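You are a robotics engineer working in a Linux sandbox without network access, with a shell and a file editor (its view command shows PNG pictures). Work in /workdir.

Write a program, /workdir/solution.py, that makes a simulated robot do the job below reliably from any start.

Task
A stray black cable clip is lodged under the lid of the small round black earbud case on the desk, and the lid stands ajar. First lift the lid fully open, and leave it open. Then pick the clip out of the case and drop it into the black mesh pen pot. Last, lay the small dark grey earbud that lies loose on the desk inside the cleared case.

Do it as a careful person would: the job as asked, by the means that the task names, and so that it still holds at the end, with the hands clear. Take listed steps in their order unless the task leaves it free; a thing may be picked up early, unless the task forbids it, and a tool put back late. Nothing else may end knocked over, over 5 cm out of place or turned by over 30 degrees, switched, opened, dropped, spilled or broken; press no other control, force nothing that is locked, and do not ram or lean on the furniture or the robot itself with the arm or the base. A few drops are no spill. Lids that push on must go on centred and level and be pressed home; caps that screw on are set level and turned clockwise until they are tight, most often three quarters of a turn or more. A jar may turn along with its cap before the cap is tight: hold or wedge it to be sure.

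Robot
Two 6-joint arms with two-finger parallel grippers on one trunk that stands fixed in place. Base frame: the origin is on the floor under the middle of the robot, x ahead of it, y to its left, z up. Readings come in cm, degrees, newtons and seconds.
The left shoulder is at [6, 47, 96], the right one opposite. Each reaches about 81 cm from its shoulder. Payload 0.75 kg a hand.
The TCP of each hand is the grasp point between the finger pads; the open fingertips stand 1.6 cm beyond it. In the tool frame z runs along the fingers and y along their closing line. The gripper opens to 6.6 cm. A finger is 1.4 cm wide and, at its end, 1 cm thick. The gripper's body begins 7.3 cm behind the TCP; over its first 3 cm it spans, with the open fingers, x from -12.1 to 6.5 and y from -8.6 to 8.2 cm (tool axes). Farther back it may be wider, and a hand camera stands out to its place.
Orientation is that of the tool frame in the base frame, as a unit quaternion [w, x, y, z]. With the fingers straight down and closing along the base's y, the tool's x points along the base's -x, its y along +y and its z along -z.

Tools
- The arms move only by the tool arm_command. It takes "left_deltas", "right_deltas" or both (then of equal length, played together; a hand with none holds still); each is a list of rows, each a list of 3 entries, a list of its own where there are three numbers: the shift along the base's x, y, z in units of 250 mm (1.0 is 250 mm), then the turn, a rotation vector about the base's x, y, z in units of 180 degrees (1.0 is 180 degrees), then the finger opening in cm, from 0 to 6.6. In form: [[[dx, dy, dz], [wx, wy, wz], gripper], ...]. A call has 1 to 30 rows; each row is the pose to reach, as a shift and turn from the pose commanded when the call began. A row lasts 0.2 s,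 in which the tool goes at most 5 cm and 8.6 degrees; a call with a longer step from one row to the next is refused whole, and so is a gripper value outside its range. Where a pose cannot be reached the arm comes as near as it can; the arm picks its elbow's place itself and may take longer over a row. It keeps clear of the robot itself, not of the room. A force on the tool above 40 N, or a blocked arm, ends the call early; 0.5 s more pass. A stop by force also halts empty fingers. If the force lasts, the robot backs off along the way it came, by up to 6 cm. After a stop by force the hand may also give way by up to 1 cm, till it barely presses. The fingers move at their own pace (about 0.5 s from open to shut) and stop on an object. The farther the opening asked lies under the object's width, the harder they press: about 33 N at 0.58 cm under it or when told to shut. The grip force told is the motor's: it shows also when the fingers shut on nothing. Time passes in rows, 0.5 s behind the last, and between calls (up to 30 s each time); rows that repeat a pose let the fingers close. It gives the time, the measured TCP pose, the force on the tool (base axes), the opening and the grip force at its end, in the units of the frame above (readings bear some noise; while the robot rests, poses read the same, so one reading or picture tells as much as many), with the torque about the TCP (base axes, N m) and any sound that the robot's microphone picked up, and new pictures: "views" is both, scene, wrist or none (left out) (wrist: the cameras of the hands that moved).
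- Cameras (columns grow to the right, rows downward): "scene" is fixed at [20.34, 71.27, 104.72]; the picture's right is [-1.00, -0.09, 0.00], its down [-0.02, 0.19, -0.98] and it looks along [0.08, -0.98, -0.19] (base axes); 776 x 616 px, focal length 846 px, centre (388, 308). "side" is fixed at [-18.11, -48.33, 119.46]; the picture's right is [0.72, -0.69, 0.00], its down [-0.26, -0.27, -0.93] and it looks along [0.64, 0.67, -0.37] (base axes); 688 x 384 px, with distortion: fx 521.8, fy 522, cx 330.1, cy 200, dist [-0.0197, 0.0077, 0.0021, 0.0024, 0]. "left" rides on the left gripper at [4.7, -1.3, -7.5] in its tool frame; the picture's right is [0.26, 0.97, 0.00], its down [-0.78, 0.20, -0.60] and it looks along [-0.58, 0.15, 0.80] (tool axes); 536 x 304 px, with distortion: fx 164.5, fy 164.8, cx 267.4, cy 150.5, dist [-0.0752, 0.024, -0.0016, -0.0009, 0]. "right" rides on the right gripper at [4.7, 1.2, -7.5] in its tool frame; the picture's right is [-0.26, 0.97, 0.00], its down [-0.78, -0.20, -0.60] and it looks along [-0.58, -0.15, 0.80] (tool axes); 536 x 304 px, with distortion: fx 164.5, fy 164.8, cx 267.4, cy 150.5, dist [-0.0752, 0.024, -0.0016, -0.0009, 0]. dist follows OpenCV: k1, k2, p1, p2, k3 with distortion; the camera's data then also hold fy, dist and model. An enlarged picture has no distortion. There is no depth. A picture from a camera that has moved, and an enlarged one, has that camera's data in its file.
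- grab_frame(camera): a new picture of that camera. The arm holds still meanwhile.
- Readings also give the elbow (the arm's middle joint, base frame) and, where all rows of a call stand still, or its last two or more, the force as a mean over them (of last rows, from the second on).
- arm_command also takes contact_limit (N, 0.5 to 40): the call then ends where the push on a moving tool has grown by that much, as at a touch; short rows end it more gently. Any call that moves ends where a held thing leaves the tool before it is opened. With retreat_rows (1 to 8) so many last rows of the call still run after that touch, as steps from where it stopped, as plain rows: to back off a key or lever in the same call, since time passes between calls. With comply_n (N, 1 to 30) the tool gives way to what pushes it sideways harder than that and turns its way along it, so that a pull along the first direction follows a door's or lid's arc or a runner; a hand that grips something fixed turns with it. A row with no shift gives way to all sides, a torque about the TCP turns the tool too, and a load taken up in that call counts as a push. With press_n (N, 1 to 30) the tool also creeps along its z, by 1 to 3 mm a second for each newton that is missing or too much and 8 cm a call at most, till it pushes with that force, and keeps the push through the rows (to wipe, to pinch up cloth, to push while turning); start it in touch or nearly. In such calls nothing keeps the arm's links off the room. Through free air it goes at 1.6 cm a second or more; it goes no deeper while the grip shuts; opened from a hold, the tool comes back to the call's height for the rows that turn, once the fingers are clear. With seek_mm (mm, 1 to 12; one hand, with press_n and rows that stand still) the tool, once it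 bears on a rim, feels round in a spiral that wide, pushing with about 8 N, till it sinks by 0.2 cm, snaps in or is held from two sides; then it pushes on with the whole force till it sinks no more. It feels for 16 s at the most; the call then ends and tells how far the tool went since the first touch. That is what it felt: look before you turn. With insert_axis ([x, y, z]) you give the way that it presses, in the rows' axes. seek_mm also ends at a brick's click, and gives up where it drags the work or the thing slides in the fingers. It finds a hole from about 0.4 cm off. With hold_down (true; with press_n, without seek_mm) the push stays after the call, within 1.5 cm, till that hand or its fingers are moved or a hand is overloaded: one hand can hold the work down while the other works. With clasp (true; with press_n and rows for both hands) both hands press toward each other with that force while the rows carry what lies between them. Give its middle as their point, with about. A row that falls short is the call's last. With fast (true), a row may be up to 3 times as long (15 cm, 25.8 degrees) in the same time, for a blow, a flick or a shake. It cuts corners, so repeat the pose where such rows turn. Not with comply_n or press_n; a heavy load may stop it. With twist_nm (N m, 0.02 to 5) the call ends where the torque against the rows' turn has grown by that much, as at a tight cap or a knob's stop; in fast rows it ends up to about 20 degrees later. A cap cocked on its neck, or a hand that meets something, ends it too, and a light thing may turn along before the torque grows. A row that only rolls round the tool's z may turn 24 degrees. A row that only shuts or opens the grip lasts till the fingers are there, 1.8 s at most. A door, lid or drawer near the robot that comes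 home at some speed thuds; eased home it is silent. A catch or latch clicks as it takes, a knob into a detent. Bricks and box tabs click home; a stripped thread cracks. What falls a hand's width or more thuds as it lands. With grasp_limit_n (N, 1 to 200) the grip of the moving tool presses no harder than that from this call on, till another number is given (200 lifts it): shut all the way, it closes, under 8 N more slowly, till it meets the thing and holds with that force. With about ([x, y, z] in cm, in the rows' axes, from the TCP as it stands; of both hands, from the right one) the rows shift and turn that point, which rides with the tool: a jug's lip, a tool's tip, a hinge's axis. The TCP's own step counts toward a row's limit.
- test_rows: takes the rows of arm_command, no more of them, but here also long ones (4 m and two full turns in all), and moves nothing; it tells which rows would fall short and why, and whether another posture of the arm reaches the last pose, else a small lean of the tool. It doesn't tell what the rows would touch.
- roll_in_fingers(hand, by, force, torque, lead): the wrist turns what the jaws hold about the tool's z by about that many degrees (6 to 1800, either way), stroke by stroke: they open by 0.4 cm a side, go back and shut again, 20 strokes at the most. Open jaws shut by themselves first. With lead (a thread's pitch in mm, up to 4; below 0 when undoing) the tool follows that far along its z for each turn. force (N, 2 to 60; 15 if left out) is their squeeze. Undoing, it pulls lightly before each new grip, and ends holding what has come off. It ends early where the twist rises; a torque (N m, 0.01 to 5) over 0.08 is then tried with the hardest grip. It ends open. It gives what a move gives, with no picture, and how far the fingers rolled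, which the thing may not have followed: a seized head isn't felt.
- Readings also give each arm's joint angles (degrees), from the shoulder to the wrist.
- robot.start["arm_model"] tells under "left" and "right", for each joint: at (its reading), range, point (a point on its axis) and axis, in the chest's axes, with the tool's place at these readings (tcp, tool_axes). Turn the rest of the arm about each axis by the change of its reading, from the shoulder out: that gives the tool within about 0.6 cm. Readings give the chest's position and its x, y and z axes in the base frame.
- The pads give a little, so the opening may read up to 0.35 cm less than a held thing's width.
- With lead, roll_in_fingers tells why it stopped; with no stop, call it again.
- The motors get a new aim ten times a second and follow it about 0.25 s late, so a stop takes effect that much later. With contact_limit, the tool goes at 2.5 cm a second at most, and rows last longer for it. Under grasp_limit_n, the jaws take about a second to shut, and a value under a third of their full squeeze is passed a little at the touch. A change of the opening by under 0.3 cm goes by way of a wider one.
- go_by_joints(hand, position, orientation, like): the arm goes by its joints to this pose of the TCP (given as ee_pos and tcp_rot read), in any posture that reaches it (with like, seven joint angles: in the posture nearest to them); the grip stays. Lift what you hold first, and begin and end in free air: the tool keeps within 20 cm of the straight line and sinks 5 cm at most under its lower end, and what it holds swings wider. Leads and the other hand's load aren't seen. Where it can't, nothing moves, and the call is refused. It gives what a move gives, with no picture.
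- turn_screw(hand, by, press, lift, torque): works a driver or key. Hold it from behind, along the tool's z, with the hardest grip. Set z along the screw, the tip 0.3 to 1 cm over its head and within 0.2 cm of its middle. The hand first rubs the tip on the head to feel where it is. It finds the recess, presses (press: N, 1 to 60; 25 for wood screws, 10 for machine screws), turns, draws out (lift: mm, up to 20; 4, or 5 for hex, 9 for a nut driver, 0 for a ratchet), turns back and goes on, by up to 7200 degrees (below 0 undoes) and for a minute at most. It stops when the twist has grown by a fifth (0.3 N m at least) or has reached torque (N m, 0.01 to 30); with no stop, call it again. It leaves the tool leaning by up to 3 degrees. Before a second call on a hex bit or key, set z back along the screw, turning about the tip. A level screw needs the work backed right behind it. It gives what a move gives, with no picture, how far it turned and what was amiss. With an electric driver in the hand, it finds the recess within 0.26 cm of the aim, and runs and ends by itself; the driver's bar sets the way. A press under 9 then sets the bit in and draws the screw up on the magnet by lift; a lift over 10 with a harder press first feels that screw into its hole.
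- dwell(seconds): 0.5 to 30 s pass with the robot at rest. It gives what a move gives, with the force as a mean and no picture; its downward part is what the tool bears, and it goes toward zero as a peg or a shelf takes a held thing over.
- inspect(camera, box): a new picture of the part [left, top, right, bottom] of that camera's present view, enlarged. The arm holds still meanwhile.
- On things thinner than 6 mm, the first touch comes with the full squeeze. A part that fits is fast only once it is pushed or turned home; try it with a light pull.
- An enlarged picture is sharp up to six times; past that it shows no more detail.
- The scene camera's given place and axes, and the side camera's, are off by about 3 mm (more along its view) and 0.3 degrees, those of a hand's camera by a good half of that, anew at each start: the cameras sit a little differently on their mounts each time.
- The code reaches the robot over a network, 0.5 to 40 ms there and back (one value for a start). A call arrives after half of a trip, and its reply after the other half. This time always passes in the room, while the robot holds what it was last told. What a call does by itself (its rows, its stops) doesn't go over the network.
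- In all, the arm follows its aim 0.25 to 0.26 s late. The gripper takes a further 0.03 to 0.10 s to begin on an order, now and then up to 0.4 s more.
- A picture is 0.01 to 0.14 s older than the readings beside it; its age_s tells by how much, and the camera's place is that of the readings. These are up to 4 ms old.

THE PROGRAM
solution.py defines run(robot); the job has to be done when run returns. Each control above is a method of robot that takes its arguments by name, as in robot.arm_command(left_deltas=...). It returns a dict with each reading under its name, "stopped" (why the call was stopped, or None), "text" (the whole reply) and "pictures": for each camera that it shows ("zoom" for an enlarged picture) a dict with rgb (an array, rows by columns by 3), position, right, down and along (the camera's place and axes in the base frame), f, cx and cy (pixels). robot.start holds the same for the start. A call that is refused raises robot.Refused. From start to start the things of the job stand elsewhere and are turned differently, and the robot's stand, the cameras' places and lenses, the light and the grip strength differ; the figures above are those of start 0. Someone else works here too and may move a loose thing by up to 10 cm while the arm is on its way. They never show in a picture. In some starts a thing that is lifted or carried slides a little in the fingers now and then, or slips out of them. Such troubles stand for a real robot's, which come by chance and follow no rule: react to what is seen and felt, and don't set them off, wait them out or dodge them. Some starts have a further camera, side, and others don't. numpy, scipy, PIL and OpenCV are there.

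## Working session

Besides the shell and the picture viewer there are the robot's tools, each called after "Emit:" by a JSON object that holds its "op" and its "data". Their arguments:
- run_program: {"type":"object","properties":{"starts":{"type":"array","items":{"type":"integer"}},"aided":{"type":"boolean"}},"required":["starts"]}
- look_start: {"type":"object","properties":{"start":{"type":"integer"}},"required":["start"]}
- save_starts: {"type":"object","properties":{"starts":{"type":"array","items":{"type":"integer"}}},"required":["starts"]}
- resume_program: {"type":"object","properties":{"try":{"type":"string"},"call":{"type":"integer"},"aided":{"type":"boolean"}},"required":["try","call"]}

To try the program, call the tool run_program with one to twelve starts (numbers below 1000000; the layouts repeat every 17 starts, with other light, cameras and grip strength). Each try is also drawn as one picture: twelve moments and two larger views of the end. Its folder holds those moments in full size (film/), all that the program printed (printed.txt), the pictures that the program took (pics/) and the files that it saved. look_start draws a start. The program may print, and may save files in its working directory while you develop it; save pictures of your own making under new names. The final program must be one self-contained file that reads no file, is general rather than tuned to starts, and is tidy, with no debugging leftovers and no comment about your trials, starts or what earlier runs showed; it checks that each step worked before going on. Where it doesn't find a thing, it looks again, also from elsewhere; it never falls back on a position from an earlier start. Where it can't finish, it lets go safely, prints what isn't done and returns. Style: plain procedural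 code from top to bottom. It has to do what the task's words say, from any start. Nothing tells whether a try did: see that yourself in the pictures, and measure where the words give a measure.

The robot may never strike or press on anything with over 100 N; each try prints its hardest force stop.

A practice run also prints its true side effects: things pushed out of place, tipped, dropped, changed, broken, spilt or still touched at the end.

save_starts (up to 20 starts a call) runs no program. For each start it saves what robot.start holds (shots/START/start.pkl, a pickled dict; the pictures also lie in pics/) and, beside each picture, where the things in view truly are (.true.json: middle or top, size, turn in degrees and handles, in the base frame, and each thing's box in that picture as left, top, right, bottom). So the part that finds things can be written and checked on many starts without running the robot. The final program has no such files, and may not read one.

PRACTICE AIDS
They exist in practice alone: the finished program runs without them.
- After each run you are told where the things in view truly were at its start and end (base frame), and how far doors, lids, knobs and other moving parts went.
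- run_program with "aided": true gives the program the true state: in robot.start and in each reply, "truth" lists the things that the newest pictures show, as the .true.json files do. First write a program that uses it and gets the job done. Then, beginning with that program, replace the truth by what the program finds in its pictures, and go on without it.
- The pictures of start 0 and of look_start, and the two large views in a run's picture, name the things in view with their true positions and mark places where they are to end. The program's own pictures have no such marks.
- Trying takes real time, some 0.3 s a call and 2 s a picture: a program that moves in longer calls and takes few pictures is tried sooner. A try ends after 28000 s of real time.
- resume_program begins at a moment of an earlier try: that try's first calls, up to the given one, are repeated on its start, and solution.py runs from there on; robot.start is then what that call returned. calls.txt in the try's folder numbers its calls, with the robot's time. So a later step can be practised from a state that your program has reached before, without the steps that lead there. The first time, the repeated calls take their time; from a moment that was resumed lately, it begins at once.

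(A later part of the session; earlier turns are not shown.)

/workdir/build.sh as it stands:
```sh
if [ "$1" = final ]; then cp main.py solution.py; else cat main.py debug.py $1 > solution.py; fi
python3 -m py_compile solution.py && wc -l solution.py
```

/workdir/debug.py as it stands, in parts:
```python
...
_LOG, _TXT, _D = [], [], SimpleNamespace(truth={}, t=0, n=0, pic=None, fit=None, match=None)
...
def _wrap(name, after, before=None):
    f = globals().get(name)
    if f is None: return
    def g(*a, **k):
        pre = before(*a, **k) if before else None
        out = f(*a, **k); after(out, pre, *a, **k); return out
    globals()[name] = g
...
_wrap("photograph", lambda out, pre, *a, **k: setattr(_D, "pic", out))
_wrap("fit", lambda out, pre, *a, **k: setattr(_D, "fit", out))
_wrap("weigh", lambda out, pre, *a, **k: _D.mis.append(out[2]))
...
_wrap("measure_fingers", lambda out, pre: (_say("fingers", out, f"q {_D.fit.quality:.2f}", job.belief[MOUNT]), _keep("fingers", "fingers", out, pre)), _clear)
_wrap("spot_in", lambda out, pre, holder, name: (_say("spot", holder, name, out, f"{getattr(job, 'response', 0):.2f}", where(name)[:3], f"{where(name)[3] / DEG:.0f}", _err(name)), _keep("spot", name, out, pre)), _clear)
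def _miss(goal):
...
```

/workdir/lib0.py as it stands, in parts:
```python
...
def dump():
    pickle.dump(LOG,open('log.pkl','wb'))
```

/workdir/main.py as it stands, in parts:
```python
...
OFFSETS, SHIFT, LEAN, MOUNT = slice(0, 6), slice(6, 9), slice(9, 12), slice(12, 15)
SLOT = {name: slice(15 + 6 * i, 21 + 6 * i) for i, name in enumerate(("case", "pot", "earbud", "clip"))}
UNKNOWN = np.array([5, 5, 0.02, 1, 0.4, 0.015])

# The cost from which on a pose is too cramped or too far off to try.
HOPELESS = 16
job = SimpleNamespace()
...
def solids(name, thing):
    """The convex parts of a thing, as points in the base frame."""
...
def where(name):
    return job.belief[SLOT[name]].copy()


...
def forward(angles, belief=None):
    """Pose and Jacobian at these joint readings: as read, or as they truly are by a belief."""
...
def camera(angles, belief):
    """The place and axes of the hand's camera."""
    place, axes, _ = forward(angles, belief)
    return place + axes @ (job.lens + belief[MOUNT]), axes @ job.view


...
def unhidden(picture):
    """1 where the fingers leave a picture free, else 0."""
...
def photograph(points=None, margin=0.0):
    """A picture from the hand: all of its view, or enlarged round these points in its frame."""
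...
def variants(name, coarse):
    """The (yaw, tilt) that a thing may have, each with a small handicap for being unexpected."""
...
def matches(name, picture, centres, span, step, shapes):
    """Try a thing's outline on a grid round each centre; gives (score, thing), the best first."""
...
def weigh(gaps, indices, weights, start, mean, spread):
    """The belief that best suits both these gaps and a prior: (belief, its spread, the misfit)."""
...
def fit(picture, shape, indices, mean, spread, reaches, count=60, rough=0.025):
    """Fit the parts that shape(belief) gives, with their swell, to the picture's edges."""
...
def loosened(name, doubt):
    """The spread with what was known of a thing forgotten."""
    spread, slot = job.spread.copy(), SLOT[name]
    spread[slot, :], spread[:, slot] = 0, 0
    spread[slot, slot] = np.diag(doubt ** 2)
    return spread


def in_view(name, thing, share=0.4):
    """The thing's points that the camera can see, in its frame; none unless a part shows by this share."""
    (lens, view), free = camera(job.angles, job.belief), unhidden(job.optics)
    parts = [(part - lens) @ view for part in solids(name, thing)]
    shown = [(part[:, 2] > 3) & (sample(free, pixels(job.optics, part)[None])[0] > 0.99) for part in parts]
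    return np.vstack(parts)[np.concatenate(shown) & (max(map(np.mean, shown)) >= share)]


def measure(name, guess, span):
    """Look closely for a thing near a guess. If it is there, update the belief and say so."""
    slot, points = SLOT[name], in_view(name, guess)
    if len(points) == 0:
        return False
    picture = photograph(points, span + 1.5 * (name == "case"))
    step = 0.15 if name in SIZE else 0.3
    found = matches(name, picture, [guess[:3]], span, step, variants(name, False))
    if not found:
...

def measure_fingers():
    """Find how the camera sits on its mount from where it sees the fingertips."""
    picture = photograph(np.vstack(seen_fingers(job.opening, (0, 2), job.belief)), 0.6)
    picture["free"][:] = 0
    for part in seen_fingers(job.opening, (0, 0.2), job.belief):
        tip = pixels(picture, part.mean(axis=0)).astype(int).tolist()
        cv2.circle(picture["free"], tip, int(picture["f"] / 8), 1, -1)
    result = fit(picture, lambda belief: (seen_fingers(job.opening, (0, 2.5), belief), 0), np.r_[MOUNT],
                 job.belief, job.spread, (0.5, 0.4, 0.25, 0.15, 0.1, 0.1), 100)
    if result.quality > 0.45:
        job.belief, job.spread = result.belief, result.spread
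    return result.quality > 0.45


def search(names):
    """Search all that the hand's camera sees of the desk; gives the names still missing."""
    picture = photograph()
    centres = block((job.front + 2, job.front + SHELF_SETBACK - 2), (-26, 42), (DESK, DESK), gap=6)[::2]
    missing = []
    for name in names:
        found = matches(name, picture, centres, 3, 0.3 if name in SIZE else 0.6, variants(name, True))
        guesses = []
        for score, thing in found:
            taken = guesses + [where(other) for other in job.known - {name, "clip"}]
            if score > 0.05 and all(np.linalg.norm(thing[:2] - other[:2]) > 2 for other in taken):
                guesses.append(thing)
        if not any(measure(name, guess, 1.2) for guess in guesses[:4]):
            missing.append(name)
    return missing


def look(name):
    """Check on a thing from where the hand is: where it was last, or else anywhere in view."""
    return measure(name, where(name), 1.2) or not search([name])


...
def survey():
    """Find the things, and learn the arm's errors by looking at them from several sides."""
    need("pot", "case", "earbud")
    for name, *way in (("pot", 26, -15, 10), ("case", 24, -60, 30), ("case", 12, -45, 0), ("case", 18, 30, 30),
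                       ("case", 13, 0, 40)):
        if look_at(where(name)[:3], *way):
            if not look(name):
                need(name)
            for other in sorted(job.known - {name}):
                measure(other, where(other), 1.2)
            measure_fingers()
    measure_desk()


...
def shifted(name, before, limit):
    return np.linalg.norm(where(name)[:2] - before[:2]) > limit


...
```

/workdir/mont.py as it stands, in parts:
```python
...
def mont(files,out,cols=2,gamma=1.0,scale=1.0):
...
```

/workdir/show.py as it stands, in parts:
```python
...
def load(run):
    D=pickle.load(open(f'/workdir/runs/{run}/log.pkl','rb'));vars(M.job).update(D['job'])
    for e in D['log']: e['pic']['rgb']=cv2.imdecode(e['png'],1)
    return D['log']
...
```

View /workdir/runs/018_start206/film.png

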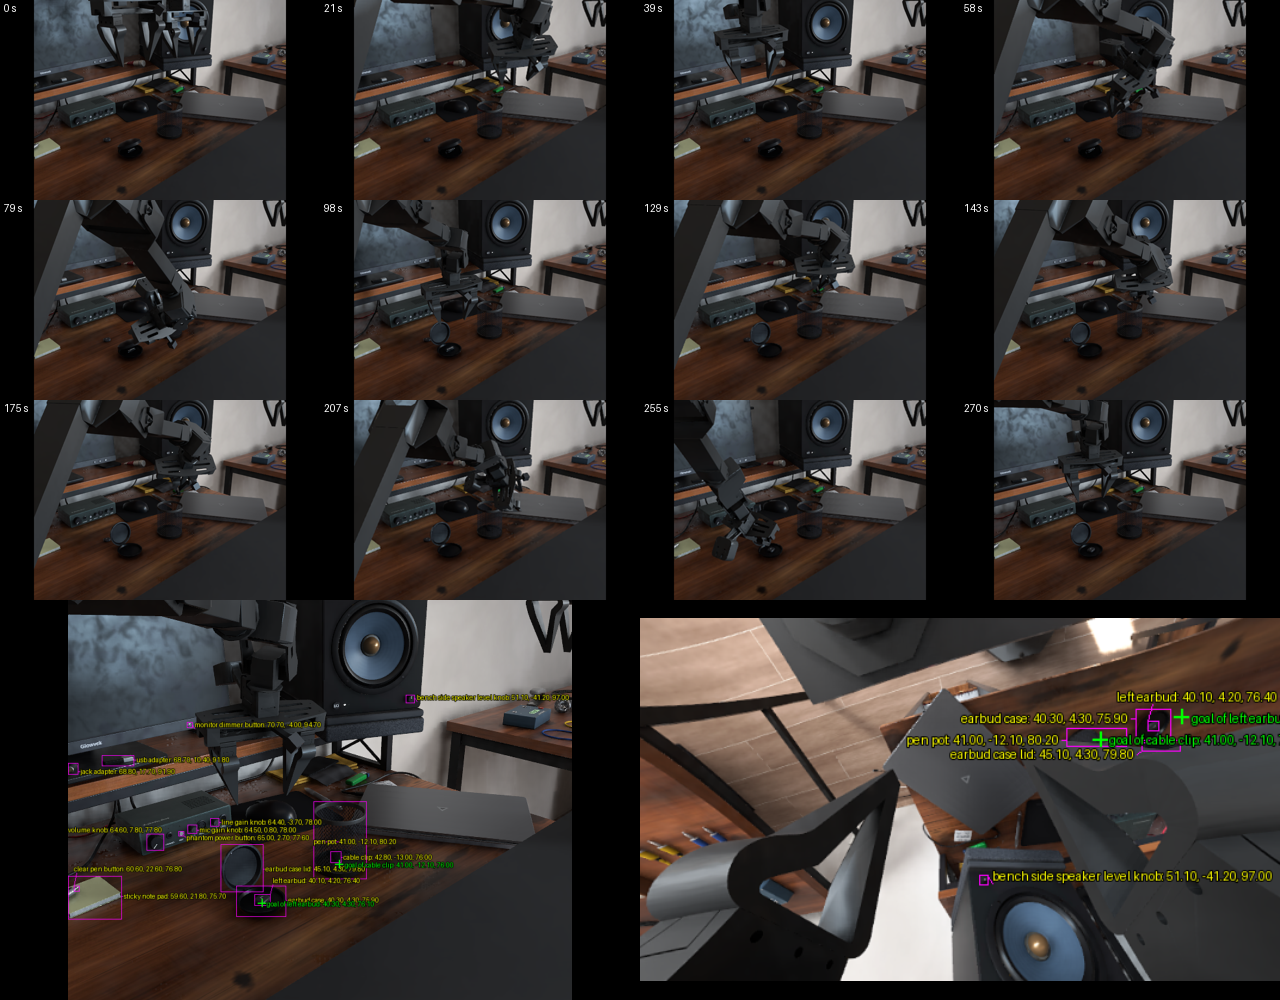

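```bash
cd /workdir; cat mont.py; ls runs/018_start206/pics | grep "zoom.png" | awk -F_ '$1>=138 && $1<=245' | tr '\n' ' '; python3 - <<'E'
import cv2,glob
from mont import mont
ims=[]
for n in (141,146,148,157,159,164,169,171,180,182,187,197,203,205,214,219,221,230,233,239):
    f=glob.glob(f'runs/018_start206/pics/{n:03d}_zoom.png')+glob.glob(f'runs/018_start206/pics/{n:03d}_left.png')
    if not f: continue
    im=cv2.imread(f[0])[...,::-1];im=(255*(im/255.)**.6).astype('uint8').copy();cv2.putText(im,str(n),(4,16),0,.6,(255,255,0),1);ims.append(im)
mont(ims,'/tmp/a.png',4,1,.7)
E
```

```text
import sys
from PIL import Image,ImageDraw
import numpy as np
def mont(files,out,cols=2,gamma=1.0,scale=1.0):
    ims=[Image.open(f).convert('RGB') if isinstance(f,str) else Image.fromarray(f) for f in files]
    if scale!=1: ims=[i.resize((int(i.width*scale),int(i.height*scale)),Image.LANCZOS) for i in ims]
    rows=[ims[i:i+cols] for i in range(0,len(ims),cols)]
    W=max(sum(i.width for i in r) for r in rows);H=sum(max(i.height for i in r) for r in rows)
    M=Image.new('RGB',(W,H));y=0;k=0
    for r in rows:
        x=0
        for i in r:
            if gamma!=1: i=Image.fromarray((255*(np.asarray(i)/255.)**gamma).astype('uint8'))
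            M.paste(i,(x,y))
            if isinstance(files[k],str): ImageDraw.Draw(M).text((x+3,y+3),'/'.join(files[k].split('/')[-3::2]),fill=(255,255,0))
            x+=i.width;k+=1
        y+=max(i.height for i in r)
    M.save(out)
if __name__=='__main__':
    mont(sys.argv[5:],sys.argv[1],int(sys.argv[2]),float(sys.argv[3]),float(sys.argv[4]))
141_zoom.png 142_zoom.png 144_zoom.png 145_zoom.png 159_zoom.png 164_zoom.png 166_zoom.png 167_zoom.png 168_zoom.png 169_zoom.png 174_zoom.png 176_zoom.png 177_zoom.png 178_zoom.png 179_zoom.png 181_zoom.png 186_zoom.png 188_zoom.png 189_zoom.png 190_zoom.png 191_zoom.png 196_zoom.png 198_zoom.png 199_zoom.png 200_zoom.png 201_zoom.png 203_zoom.png 204_zoom.png 205_zoom.png 206_zoom.png 212_zoom.png 219_zoom.png 221_zoom.png 222_zoom.png 223_zoom.png 224_zoom.png 231_zoom.png 236_zoom.png 238_zoom.png 239_zoom.png 240_zoom.png 241_zoom.png 
```

View /tmp/a.png

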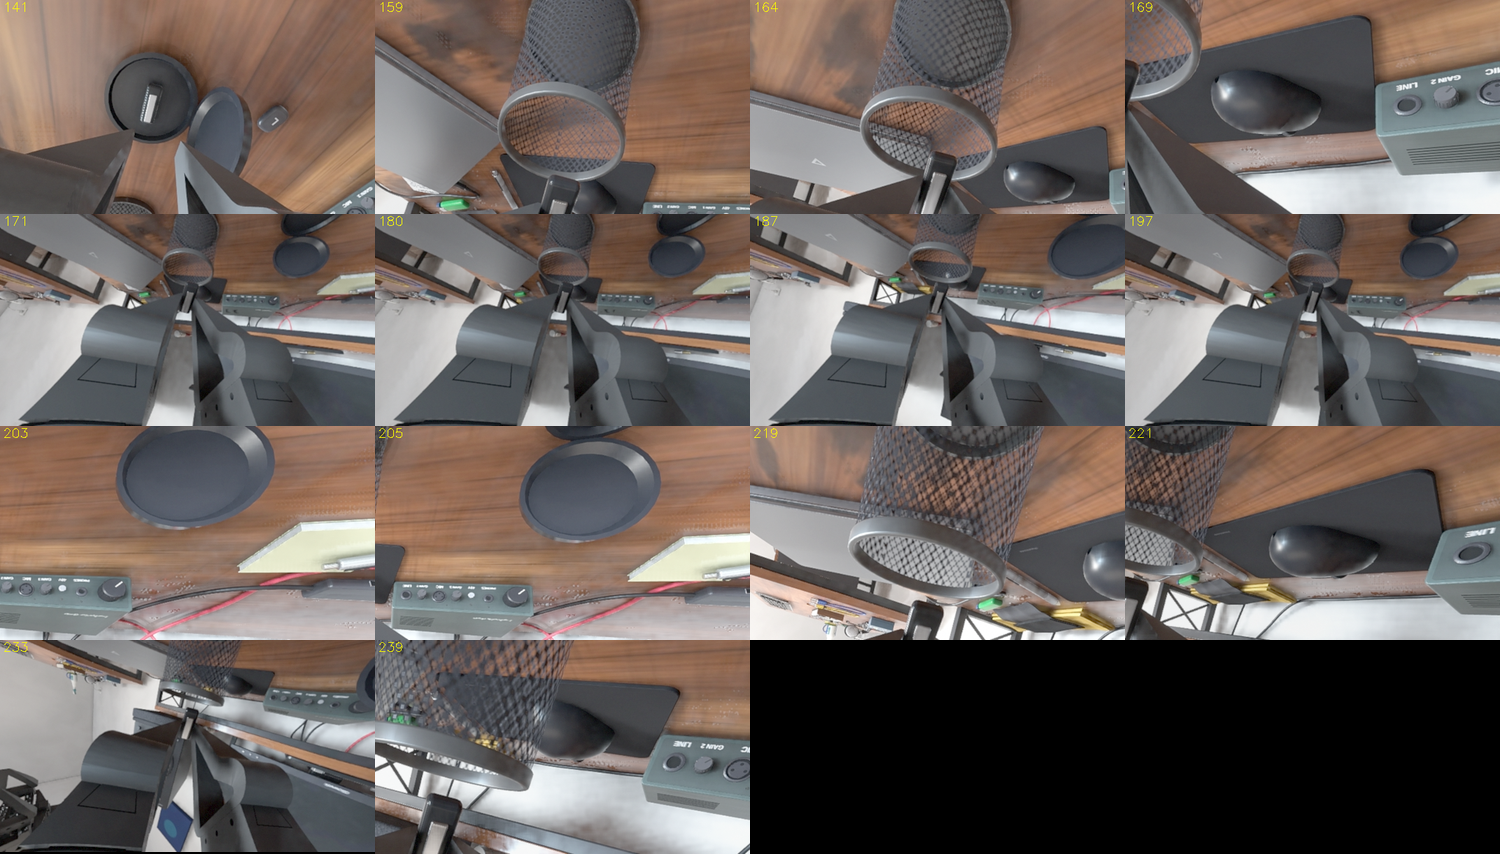

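```bash
cd /workdir; sh build.sh
```

```text
1203 solution.py
```

Emit:
{"op": "run_program", "data": {"starts": [206], "aided": true}}

```text
start 206: the program ran to its end; ended at 233 s after 224 calls; force stops 0; side effects: none; picture: runs/019_start206/film.png
truly, at the start (base frame, cm): earbud case lid middle [40.7, 4.5, 78.8], turned to 24.8 degrees (shut 0.0, open 100.0); cable clip middle [40.0, 4.5, 76.4], turned -90.0 degrees; pen pot middle [41.0, -12.1, 80.2], turned -163.0 degrees; left earbud middle [50.8, 5.4, 75.6], turned 160.0 degrees; earbud case well top [40.0, 4.5, 76.1], turned -100.0 degrees; bench side speaker power button middle [57.2, -27.1, 96.8], slid to -0.0 (shut 0.0, open 0.2); earbud case middle [40.0, 4.5, 75.9], turned -90.0 degrees; bench side speaker level knob middle [51.1, -41.2, 97.0], turned to 135.0 degrees (shut 0.0, open 270.0); tube cap middle [67.2, -22.9, 91.6], turned -76.0 degrees; monitor power button middle [70.9, -8.6, 94.7], slid to -0.0 (shut 0.0, open 0.2); monitor brighter button middle [70.8, -6.2, 94.7], slid to -0.0 (shut 0.0, open 0.2); monitor dimmer button middle [70.7, -4.0, 94.7], slid to -0.0 (shut 0.0, open 0.2); mouse middle [62.8, -15.3, 77.4], turned -66.0 degrees; line gain knob middle [64.4, -3.7, 78.0], turned to 0.0 degrees (shut 0.0, open 270.0); mouse click button middle [64.8, -13.0, 78.0], slid to -0.0 (shut 0.0, open 0.1); mouse wheel middle [65.2, -14.2, 77.9], turned to 0.0 degrees (shut 0.0, open 360.0)
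truly, at the end (base frame, cm): earbud case lid middle [45.9, 4.1, 79.8], turned to 100.0 degrees (shut 0.0, open 100.0); cable clip middle [39.2, -10.3, 76.0], turned 46.0 degrees; pen pot middle [41.0, -12.1, 80.2], turned -163.0 degrees; left earbud middle [41.2, 4.4, 76.4], turned -164.0 degrees; earbud case well top [41.1, 4.4, 76.1], turned -103.0 degrees; earbud case middle [41.1, 4.4, 75.9], turned -93.0 degrees; usb adapter middle [68.7, 10.4, 91.8], turned -98.0 degrees; bench side speaker level knob middle [51.1, -41.2, 97.0], turned to 135.0 degrees (shut 0.0, open 270.0); volume knob middle [64.6, 7.8, 77.8], turned to 0.0 degrees (shut 0.0, open 270.0); mic gain knob middle [64.5, 0.8, 78.0], turned to 0.0 degrees (shut 0.0, open 270.0); phantom power button middle [65.0, 2.7, 77.6], slid to -0.0 (shut 0.0, open 0.2); line gain knob middle [64.4, -3.7, 78.0], turned to 0.0 degrees (shut 0.0, open 270.0); jack adapter middle [68.8, 17.7, 91.9], turned -40.0 degrees; sticky note pad middle [59.6, 21.8, 75.7], turned -87.0 degrees; clear pen button middle [60.6, 22.6, 76.8], slid to -0.0 (shut 0.0, open 0.4); monitor dimmer button middle [70.7, -4.0, 94.7], slid to -0.0 (shut 0.0, open 0.2)
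truly, parts that move: earbud case lid turns from 0 (shut) to 100 (open) degrees: 24.8 at the start, 24.8 to 100 on the way, 100 at the end; bench side speaker power button slides from 0 (shut) to 2 (open) mm: -0 at the start, -0 to -0 on the way, -0 at the end; bench side speaker level knob turns from 0 (shut) to 270 (open) degrees: 135 at the start, 135 to 135 on the way, 135 at the end; monitor power button slides from 0 (shut) to 2 (open) mm: -0 at the start, -0 to -0 on the way, -0 at the end; monitor brighter button slides from 0 (shut) to 2 (open) mm: -0 at the start, -0 to -0 on the way, -0 at the end; monitor dimmer button slides from 0 (shut) to 2 (open) mm: -0 at the start, -0 to -0 on the way, -0 at the end; line gain knob turns from 0 (shut) to 270 (open) degrees: 0 at the start, 0 to 0 on the way, 0 at the end; mouse click button slides from 0 (shut) to 1 (open) mm: -0 at the start, -0 to -0 on the way, -0 at the end
```

```bash
cd /workdir; sh build.sh final; python3 brief.py 019 | cut -c1-1200; grep "measure pot" runs/019_start206/log.txt | sed 's/ off \[.*//' | awk '$0~/OK/ || $0~/at \[ *4[01]\.[0-9]* *-1[12]/' | cut -c1-130; echo; grep -h "measure pot OK" runs/01[4-7]_*/log.txt | sed 's/.* q //' | awk '{print $1}' | sort -n | head -30 | tr '\n' ' '
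```

```text
1089 solution.py
## 019_start206 |26 find pot <<101 desk front 25.5>> c5.7 c2.2 |101 push_lid c0.6 |120 locate clip s0.00 |127 pick clip c2.3 s0.00 s0.00 g1.03 |144 drop_in_pot c5.1 <155 no pot q0.31> |160 drop_in_pot c5.2 <170 no pot q0.35> |179 seen_in_pot s0.00 |187 pick bud c4.2 g1.52 <202 miss [-0.42, 0.18, -1.02]> |202 lay c1.4 |215 locate bud s0.00 [233.1s, real time 523 cpu 42] minq {'case': 0.83, 'pot': 0.45, 'earbud': 1.0} F30
[  5    5.2] measure pot OK score 0.34 q 0.77 misfit 3/17269 [ 38.44 -12.59  75.3  -29.91   0.     0.  ] err [-2.56 -0.49]
[ 62   37.4] measure pot OK score 0.32 q 0.67 misfit 6/11 [ 40.09 -12.17  75.3  -11.26   0.     0.  ] err [-0.91 -0.07]
[ 72   44.8] measure pot no score 0.58 q 0.61 misfit 6/53 at [ 40.71 -12.04]
[ 87   57.8] measure pot OK score 0.11 q 0.45 misfit 5/8 [ 40.96 -12.25  75.3   -4.6    0.     0.01] err [-0.04 -0.15]
[ 95   61.9] measure pot OK score 0.44 q 0.75 misfit 5/7 [ 41.06 -12.25  75.3   -4.14   0.     0.01] err [ 0.06 -0.15]
[150  138.0] measure pot OK score 0.05 q 0.52 misfit 4/10 [ 41.02 -12.22  75.3   -3.17   0.     0.01] err [ 0.02 -0.12]
[155  142.9] measure pot no score 0.35 q 0.31 misfit 20/20 at [ 41.02 -12.22]
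[165  148.6] measure pot OK score 0.14 q 0.49 misfit 8/8 [ 41.02 -12.22  75.3   -3.32   0.     0.02] err [ 0.02 -0.12]
[170  151.8] measure pot no score 0.15 q 0.35 misfit 7/7 at [ 41.02 -12.22]
[172  151.8] measure pot OK score 0.14 q 0.51 misfit 4/6 [ 41.01 -12.22  75.3   -3.47   0.     0.02] err [ 0.01 -0.12]
[177  160.2] measure pot no score 0.18 q 0.50 misfit 5/33 at [ 41.01 -12.22]
[179  160.2] measure pot OK score 0.07 q 0.48 misfit 5/30 [ 41.07 -12.31  75.3   -0.09   0.     0.02] err [ 0.07 -0.21]
[186  175.4] measure pot OK score 0.19 q 1.00 misfit 1/4 [ 41.1  -12.31  75.3    0.1    0.     0.02] err [ 0.1  -0.21]

0.48 0.50 0.52 0.52 0.52 0.52 0.53 0.55 0.58 0.59 0.60 0.60 0.61 0.61 0.61 0.62 0.63 0.64 0.64 0.65 0.65 0.66 0.66 0.67 0.67 0.68 0.69 0.70 0.70 0.70 
```

```bash
cd /workdir; grep -h "measure pot no" runs/01[1-9]_*/log.txt | sed 's/.* q //' | awk '{print $1}' | sort -n | tr '\n' ' '; echo; sed -n 1,200p runs/019_start206/log.txt | sed 's/ off \[.*//' | awk '/^\[ *(1[0-9]|2[0-9]|[3-6][0-9]) /' | grep -v "measure pot no.*at \[ *[2356]" | cut -c1-140 | head -30; python3 show.py 019_start206 "name=='pot' and (ok or n in (24,25,72,155,170,177))"
```

```text
-1.00 -1.00 -1.00 -1.00 -1.00 -1.00 -1.00 -1.00 -1.00 -1.00 -1.00 -1.00 0.00 0.00 0.00 0.00 0.00 0.00 0.00 0.04 0.08 0.10 0.10 0.12 0.13 0.14 0.14 0.14 0.15 0.16 0.16 0.16 0.17 0.17 0.18 0.18 0.19 0.20 0.21 0.21 0.22 0.22 0.22 0.23 0.24 0.25 0.25 0.25 0.25 0.25 0.26 0.26 0.27 0.27 0.27 0.27 0.28 0.28 0.28 0.28 0.28 0.29 0.30 0.30 0.31 0.32 0.32 0.32 0.33 0.33 0.33 0.34 0.34 0.34 0.35 0.35 0.35 0.37 0.37 0.38 0.39 0.39 0.40 0.40 0.43 0.43 0.44 0.44 0.45 0.47 0.50 0.52 0.52 0.59 0.60 0.61 0.62 0.62 
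[ 10    5.2] measure earbud OK score 0.65 q 1.00 misfit 1/11184 [ 50.02   3.5   75.3  152.98   0.    -0.  ] err [-0.78 -1.9 ] yaw 160.0
[ 10    5.2] -- search -> ['case']
[ 14   12.2] travel True to [35.81 11.12 99.92] miss [ 0.06 -0.05 -0.12] rot 0.4 F [-0.3, -1.5, 4.7] open 6.61 stretch 50.5 q [53. 15. 80. -
[ 14   12.2] == search ['case']
[ 16   12.2] measure case OK score 0.64 q 0.94 misfit 8/1795537 [40.13  4.44 75.3  -9.27 24.87 -0.  ] err [ 0.13 -0.06] yaw 0.0 lid 24.8
[ 16   12.2] -- search -> []
[ 16   12.2] -- find -> True
[ 20   19.0] travel True to [27.95 -6.32 97.82] miss [-0.06 -0.03  0.16] rot 0.4 F [-5.5, 20.2, -3.9] open 6.61 stretch 53.6 q [ 75.  28.  6
[ 21   19.0] == search ['pot']
[ 23   19.0] measure pot no score 0.22 q 0.37 misfit 7/7 at [44.57  5.33]
[ 25   19.0] measure pot no score -0.10 q 0.30 misfit 7/7 at [ 46.33 -16.58]
[ 26   19.0] -- search -> ['pot']
[ 26   19.0] == find pot
[ 26   19.0] == search ('pot',)
[ 28   19.0] measure pot no score 0.21 q 0.39 misfit 8/8 at [44.57  5.33]
[ 30   19.0] measure pot no score -0.15 q 0.27 misfit 7/7 at [ 46.88 -16.58]
[ 31   19.0] -- search -> ['pot']
[ 35   24.8] travel True to [31.17 -5.75 96.95] miss [-0.07 -0.17  0.09] rot 0.5 F [0.2, -3.5, 5.6] open 6.61 stretch 53.6 q [ 72.  29.  68.
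[ 35   24.8] == search ['pot']
[ 37   24.8] measure pot no score 0.06 q 0.35 misfit 7/7 at [43.48  5.33]
[ 38   24.8] measure pot no score -0.02 q 0.00 misfit -1/3 at [ 45.11 -29.  ]
[ 40   24.8] -- search -> ['pot']
[ 44   29.1] travel True to [38.48 -3.84 94.45] miss [ 0.02  0.21 -0.08] rot 0.7 F [1.3, -5.1, 7.0] open 6.61 stretch 53.1 q [ 68.  33.  70.
[ 44   29.1] == search ['pot']
[ 48   29.1] measure pot no score -1.00 q -1.00 misfit -1/-1 at [ 40.75 -18.97]
[ 49   29.1] -- search -> ['pot']
[ 53   34.0] travel True to [27.81  5.12 99.92] miss [ 0.04 -0.06 -0.17] rot 0.5 F [8.7, -18.2, 2.9] open 6.61 stretch 51.3 q [66. 17. 77. -
[ 53   34.0] == search ['pot']
[ 55   34.0] measure pot no score -1.00 q -1.00 misfit -1/-1 at [ 40.08 -13.3 ]
[ 56   34.0] measure pot no score 0.02 q 0.40 misfit 2/2 at [42.39  3.7 ]
15
```

View /tmp/a.png

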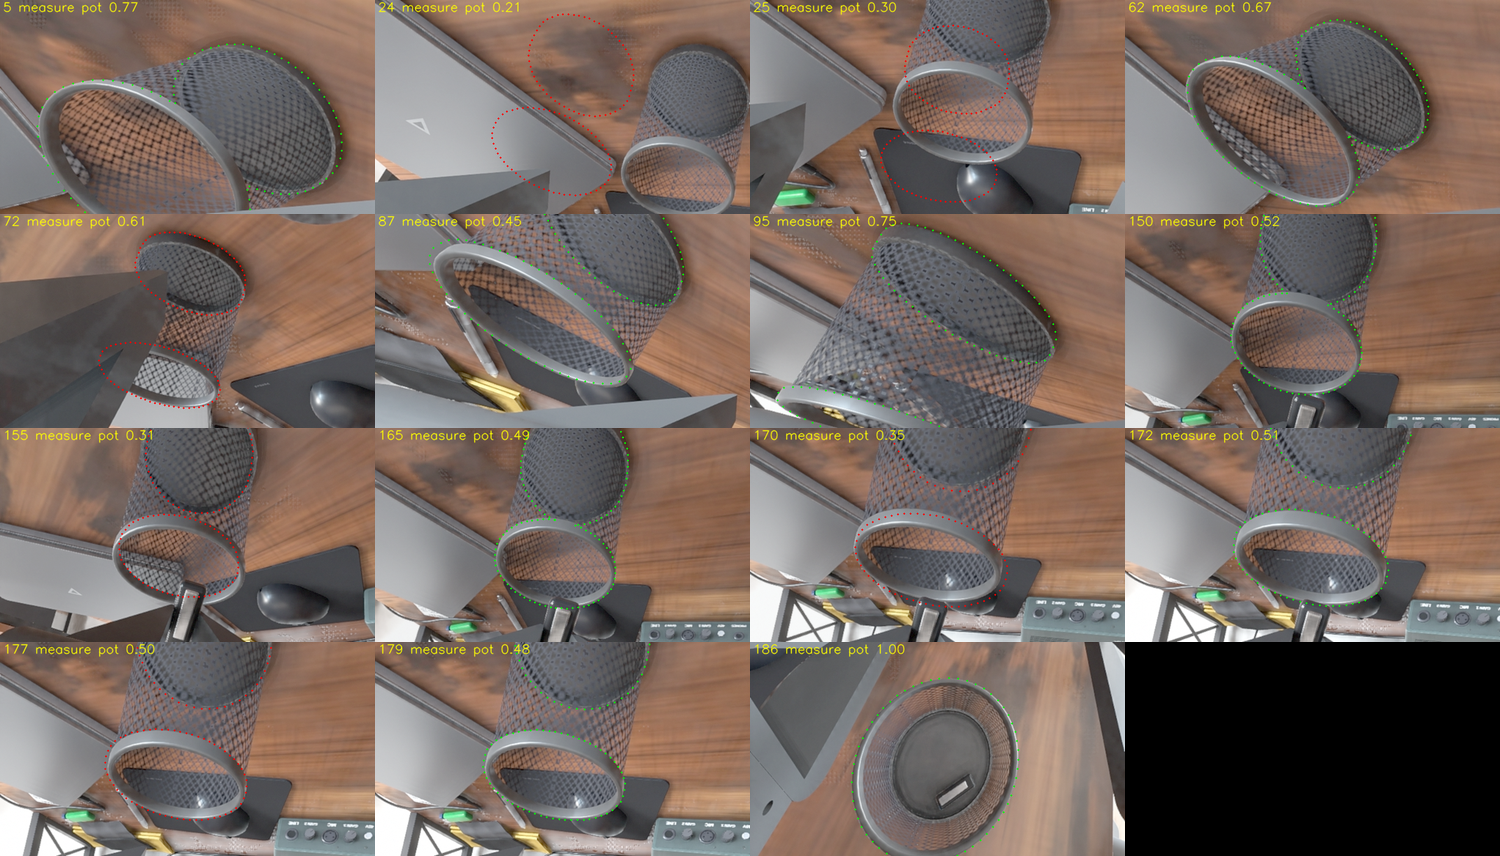

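```bash
cd /workdir; python3 - <<'E'
s=open('main.py').read()
def rep(a,b,n=1):
    global s
    assert s.count(a)==n,(s.count(a),a)
    s=s.replace(a,b)
a=s.index('def measure(name, guess, span):');b=s.index('def measure_fingers')
s=s[:a]+'''def measure(name, guess):
    """Look closely for a thing near a guess. If it is there, update the belief and say so."""
    slot, points, (span, step, rough, quality_in_place, quality_anew) = SLOT[name], in_view(name, guess), FITTING[name]
    if len(points) == 0:
        return False
    picture = photograph(points, 1.2 + 1.5 * (name == "case"))
    found = matches(name, picture, [guess[:3]], span, step, variants(name, False))
    if not found:
        return False

    def shape(belief):
        lens, view = camera(picture["angles"], belief)
        return [(part - lens) @ view for part in solids(name, belief[slot])], belief[slot][5]

    indices, reaches, results = np.r_[:MOUNT.stop, slot], np.array([3, 2, 1.2, 0.7, 0.5, 0.5]) * step, []
    for thing, first in ((found[0][1], 0), (guess, 2)):
        mean = job.belief.copy()
        mean[slot] = thing
        results.append(fit(picture, shape, indices, mean, loosened(name, UNKNOWN), reaches[first:], rough=rough))
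    result = max(results, key=lambda result: result.quality)
    if result.quality < quality_in_place or result.misfit > 60:
        return False
    belief, spread, misfit = weigh(result.gaps, indices, result.weights, result.belief, job.belief, job.spread)
    stayed = name in job.known and misfit < result.misfit + 25
    if not stayed and result.quality < quality_anew:
        return False
    job.belief, job.spread = (belief, spread) if stayed else (result.belief, result.spread)
    job.known.add(name)
    return True


'''+s[b:]
rep('measure(name, guess, 1.2)','measure(name, guess)')
rep('measure(name, where(name), 1.2)','measure(name, where(name))')
rep('measure(other, where(other), 1.2)','measure(other, where(other))')
rep('''# The cost from which''','''# How far round a guess and in what steps a thing's outline is tried, how true to shape it is,
# and the share of it that must show for the thing to count as seen in its old place or in a new one.
FITTING = {"case": (1.2, 0.3, 0.025, 0.45, 0.65), "pot": (2.4, 0.3, 0.06, 0.38, 0.65),
           "earbud": (1.2, 0.15, 0.025, 0.45, 0.92), "clip": (1.2, 0.15, 0.025, 0.45, 0.92)}

# The cost from which''')
open('main.py','w').write(s)
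E
cat replay.py; cat > /tmp/x.py <<'E'
import sys,glob,pickle,cv2,numpy as np,importlib
sys.path.insert(0,'.')
from multiprocessing import Pool
import main as N, main_v4 as O
np.set_printoptions(precision=2,suppress=True,linewidth=200)
def one(run):
    D=pickle.load(open(f'runs/{run}/log.pkl','rb'));out=[]
    for e in D['log']:
        if e['kind']!='measure': continue
        res=[]
        for M in (O,N):
            vars(M.job).update(D['job']);p=dict(e['pic']);p['rgb']=cv2.imdecode(e['png'],1)
            M.job.opening=e['opening'];M.job.angles=p['angles'];x=e['extra']
            M.job.belief=x['belief'].copy();M.job.spread=x['spread'].copy()+np.diag(np.r_[[(0.2*M.DEG)**2]*6,[.08**2]*3,np.zeros(30)]*0.5);M.job.known=set(x['known'])
            p['colour']=cv2.GaussianBlur(p['rgb'].astype('f4'),(0,0),.8);p['free']=M.unhidden(p)
            M.photograph=lambda *a:p
            qs=[];f0=M.__dict__.setdefault('_fit',M.fit)
            def f(*a,**k):
                r=f0(*a,**k);qs.append(round(r.quality,2));return r
            M.fit=f
            ok=M.measure(*x['args'][:2],*([1.2] if M is O else []))
            res.append((ok,qs,M.where(e['name']),M.forward(p['angles'],M.job.belief)[0]))
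        out.append((run,e['n'],e['name'],e['ok'],res,x['args'][1][:2]))
    return out
runs=[r[5:] for r in sorted(glob.glob('runs/01[5679]_*'))]
with Pool(4) as P: R=sum(P.map(one,runs),[])
pickle.dump(R,open('/tmp/R.pkl','wb'))
print(len(R))
for run,n,name,ok,(o,w),g in R:
    d=(w[2][:3]-w[3])-(o[2][:3]-o[3])
    if o[0]!=w[0] or (o[0] and (abs(d).max()>.15 or (name=='case' and abs(w[2][4]-o[2][4])>.04))): print(run,n,name,'old',o[0],o[1],'new',w[0],w[1],'guess',g,'d',d,np.degrees([o[2][4],w[2][4]]).round() if name=='case' else '')
E
cp /tmp/x.py replay2.py; nproc; time OMP_NUM_THREADS=1 python3 replay2.py
```

```text
"""replay logged measurements against the present main.py"""
import sys,pickle,cv2,numpy as np
sys.path.insert(0,'/workdir')
import main as M, show
from mont import mont
np.set_printoptions(precision=2,suppress=True,linewidth=200)
class Fake:
    def __init__(s,p): s.p={k:v for k,v in p.items() if k!='angles'}
    def inspect(s,camera,box): return {'pictures':{'zoom':s.p}}
    def grab_frame(s,camera): return {'pictures':{camera:s.p}}
LAST={}
_fit=M.fit
def fit(*a,**k):
    LAST['fit']=_fit(*a,**k);return LAST['fit']
M.fit=fit
def restore(e,state=True):
    pre=e['extra'];j=M.job
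    if state: j.belief,j.spread,j.known=pre['belief'].copy(),pre['spread'].copy(),set(pre['known']);j.seen_at=e['pic']['angles']
    j.angles=e['pic']['angles'];j.opening=e['opening'];j.robot=Fake(e['pic'])
def again(e,state=True):
    restore(e,state);LAST.clear();a=e['extra']['args']
    ok={'measure':M.measure,'fingers':M.measure_fingers,'spot':M.spot_in}[e['kind']](*a)
    f=LAST.get('fit');o=dict(e);o.update(ok=ok,belief=M.job.belief.copy(),fitted=getattr(f,'belief',None),quality=getattr(f,'quality',0),misfit=getattr(f,'misfit',-1))
    return o
2
945
015_start103 29 pot old False [np.float64(0.47)] new True [np.float64(0.45), np.float64(0.47)] guess [30.82 -3.35] d [ 0.01 -0.07  0.06] 
015_start103 101 pot old True [np.float64(0.98)] new True [np.float64(0.98), np.float64(1.0)] guess [30.66 -3.44] d [ 0.08 -0.02 -0.18] 
015_start104 22 pot old False [np.float64(0.09)] new True [np.float64(0.81), np.float64(0.11)] guess [ 38.44 -13.16] d [ 2.21  0.37 -0.05] 
015_start104 34 pot old True [np.float64(0.69)] new True [np.float64(0.69), np.float64(0.7)] guess [ 40.61 -12.58] d [-0.24  0.21  0.07] 
015_start104 104 pot old False [np.float64(0.61)] new True [np.float64(0.61), np.float64(0.48)] guess [ 40.87 -12.6 ] d [-0.31  0.52  0.13] 
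015_start104 109 pot old False [np.float64(0.41)] new True [np.float64(0.34), np.float64(0.57)] guess [ 40.78 -12.5 ] d [-0.08 -0.06  0.09] 
015_start104 124 pot old True [np.float64(0.48)] new False [np.float64(0.51), np.float64(0.51)] guess [ 40.82 -12.52] d [ 0.17 -0.17  0.03] 
015_start105 5 pot old True [np.float64(0.69)] new True [np.float64(0.78), np.float64(0.78)] guess [ 37.88 -10.91] d [ 0.1  -0.24 -0.27] 
015_start105 156 pot old True [np.float64(0.87)] new True [np.float64(0.87), np.float64(0.84)] guess [37.69 -9.31] d [-0.1   0.08  0.15] 
015_start105 194 case old True [np.float64(0.74)] new True [np.float64(0.74), np.float64(0.76)] guess [45.04  9.48] d [-0.06  0.01  0.03] [94. 91.]
015_start106 56 pot old False [np.float64(0.32)] new True [np.float64(0.34), np.float64(0.73)] guess [40.58  4.04] d [ 0.05 -0.07 -0.12] 
015_start106 177 pot old True [np.float64(0.93)] new True [np.float64(0.93), np.float64(0.94)] guess [40.53  4.08] d [-0.14  0.07  0.25] 
015_start107 96 pot old False [np.float64(0.57)] new True [np.float64(0.49), np.float64(0.63)] guess [ 41.81 -11.05] d [ 0.02 -0.08 -0.09] 
015_start107 100 pot old False [np.float64(0.5)] new True [np.float64(0.63), np.float64(0.69)] guess [ 41.42 -10.91] d [ 0.01 -0.05 -0.16] 
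015_start108 171 pot old True [np.float64(0.9)] new True [np.float64(0.9), np.float64(0.89)] guess [ 37.7  -10.13] d [-0.12  0.06  0.15] 
015_start108 176 pot old True [np.float64(0.87)] new True [np.float64(0.88), np.float64(0.89)] guess [37.54 -9.98] d [ 0.15 -0.12 -0.18] 
015_start110 37 earbud old False [np.float64(0.68)] new True [np.float64(0.68), np.float64(0.77)] guess [63.07 45.92] d [-0.01 -0.08  0.01] 
016_start20 12 pot old True [np.float64(0.83)] new True [np.float64(0.8), np.float64(0.85)] guess [37.37 -9.29] d [-0.16  0.03  0.1 ] 
016_start20 30 pot old False [] new True [np.float64(0.43), np.float64(0.43)] guess [37.69 -9.25] d [-0.01 -0.03  0.04] 
017_start24 5 pot old True [np.float64(0.9)] new True [np.float64(0.88), np.float64(0.31)] guess [46.88  7.73] d [ 0.09 -0.19  0.04] 
017_start28 33 pot old False [np.float64(0.57)] new True [np.float64(0.57), np.float64(0.57)] guess [50.8  -3.57] d [ 0.21  0.17 -0.09] 
017_start28 41 pot old False [np.float64(0.47)] new True [np.float64(0.5), np.float64(0.43)] guess [50.73 -3.62] d [-0.05  0.11 -0.19] 
017_start28 103 pot old True [np.float64(0.69)] new True [np.float64(0.62), np.float64(0.27)] guess [50.81 -3.59] d [ 0.16 -0.07 -0.11] 
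017_start28 108 pot old True [np.float64(0.69)] new True [np.float64(0.7), np.float64(0.72)] guess [50.86 -3.6 ] d [ 0.28 -0.14 -0.16] 
017_start28 113 pot old True [np.float64(0.66)] new True [np.float64(0.63), np.float64(0.69)] guess [50.92 -3.58] d [-0.24  0.12  0.17] 
017_start31 5 pot old True [np.float64(0.94)] new True [np.float64(0.95), np.float64(0.96)] guess [35.58  7.18] d [-0.05 -0.15 -0.  ] 
017_start31 22 pot old False [] new True [np.float64(0.58), np.float64(0.6)] guess [35.21  7.88] d [-0.06  0.04 -0.03] 
019_start206 5 pot old True [np.float64(0.8)] new True [np.float64(0.8), np.float64(0.83)] guess [ 38.98 -14.39] d [ 0.49 -1.33 -0.07] 
019_start206 55 pot old False [] new True [np.float64(0.53), np.float64(0.5)] guess [ 40.08 -13.3 ] d [0.83 0.51 0.33] 
019_start206 62 pot old True [np.float64(0.67)] new True [np.float64(0.68), np.float64(0.67)] guess [ 39.53 -12.  ] d [ 0.   -0.16 -0.04] 
019_start206 87 pot old True [np.float64(0.51)] new False [np.float64(0.51), np.float64(0.5)] guess [ 40.94 -12.17] d [0.14 0.04 0.09] 
019_start206 150 pot old True [np.float64(0.48)] new False [np.float64(0.52), np.float64(0.31)] guess [ 41.06 -12.16] d [ 0.47  0.24 -0.27] 
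019_start206 155 pot old False [np.float64(0.31)] new True [np.float64(0.28), np.float64(0.56)] guess [ 41.02 -12.22] d [-0.07 -0.07 -0.07] 
019_start206 165 pot old True [np.float64(0.54)] new True [np.float64(0.52), np.float64(0.52)] guess [ 41.02 -12.22] d [-0.45  0.27  0.38] 
019_start206 170 pot old False [np.float64(0.36)] new True [np.float64(0.49), np.float64(0.52)] guess [ 41.02 -12.22] d [-0.06  0.13  0.01] 
real	9m25.479s
user	18m15.720s
sys	0m4.512s
```

```bash
cd /workdir; python3 - <<'E'
s=open('main.py').read()
def rep(a,b,n=1):
    global s
    assert s.count(a)==n,(s.count(a),a)
    s=s.replace(a,b)
rep('''    if not stayed and result.quality < quality_anew:
        return False
''','''    if not stayed and result.quality < quality_anew:
        return name == "pot" and name in job.known and not shifted(name, result.belief[slot], 0.8)
''')
open('main.py','w').write(s)
d=open('debug.py').read()
d=d.replace('''_wrap("fit", lambda out, pre, *a, **k: setattr(_D, "fit", out))''','''_wrap("fit", lambda out, pre, *a, **k: setattr(_D, "fit", out if _D.fit is None or out.quality > _D.fit.quality else _D.fit))''')
d=d.replace('''{getattr(job, 'response', 0):.2f}''','''-''')
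open('debug.py','w').write(d)
E
sh build.sh; python3 -c "print([ (n,n%17) for n in range(306,323)])"
```

```text
1208 solution.py
[(306, 0), (307, 1), (308, 2), (309, 3), (310, 4), (311, 5), (312, 6), (313, 7), (314, 8), (315, 9), (316, 10), (317, 11), (318, 12), (319, 13), (320, 14), (321, 15), (322, 16)]
```

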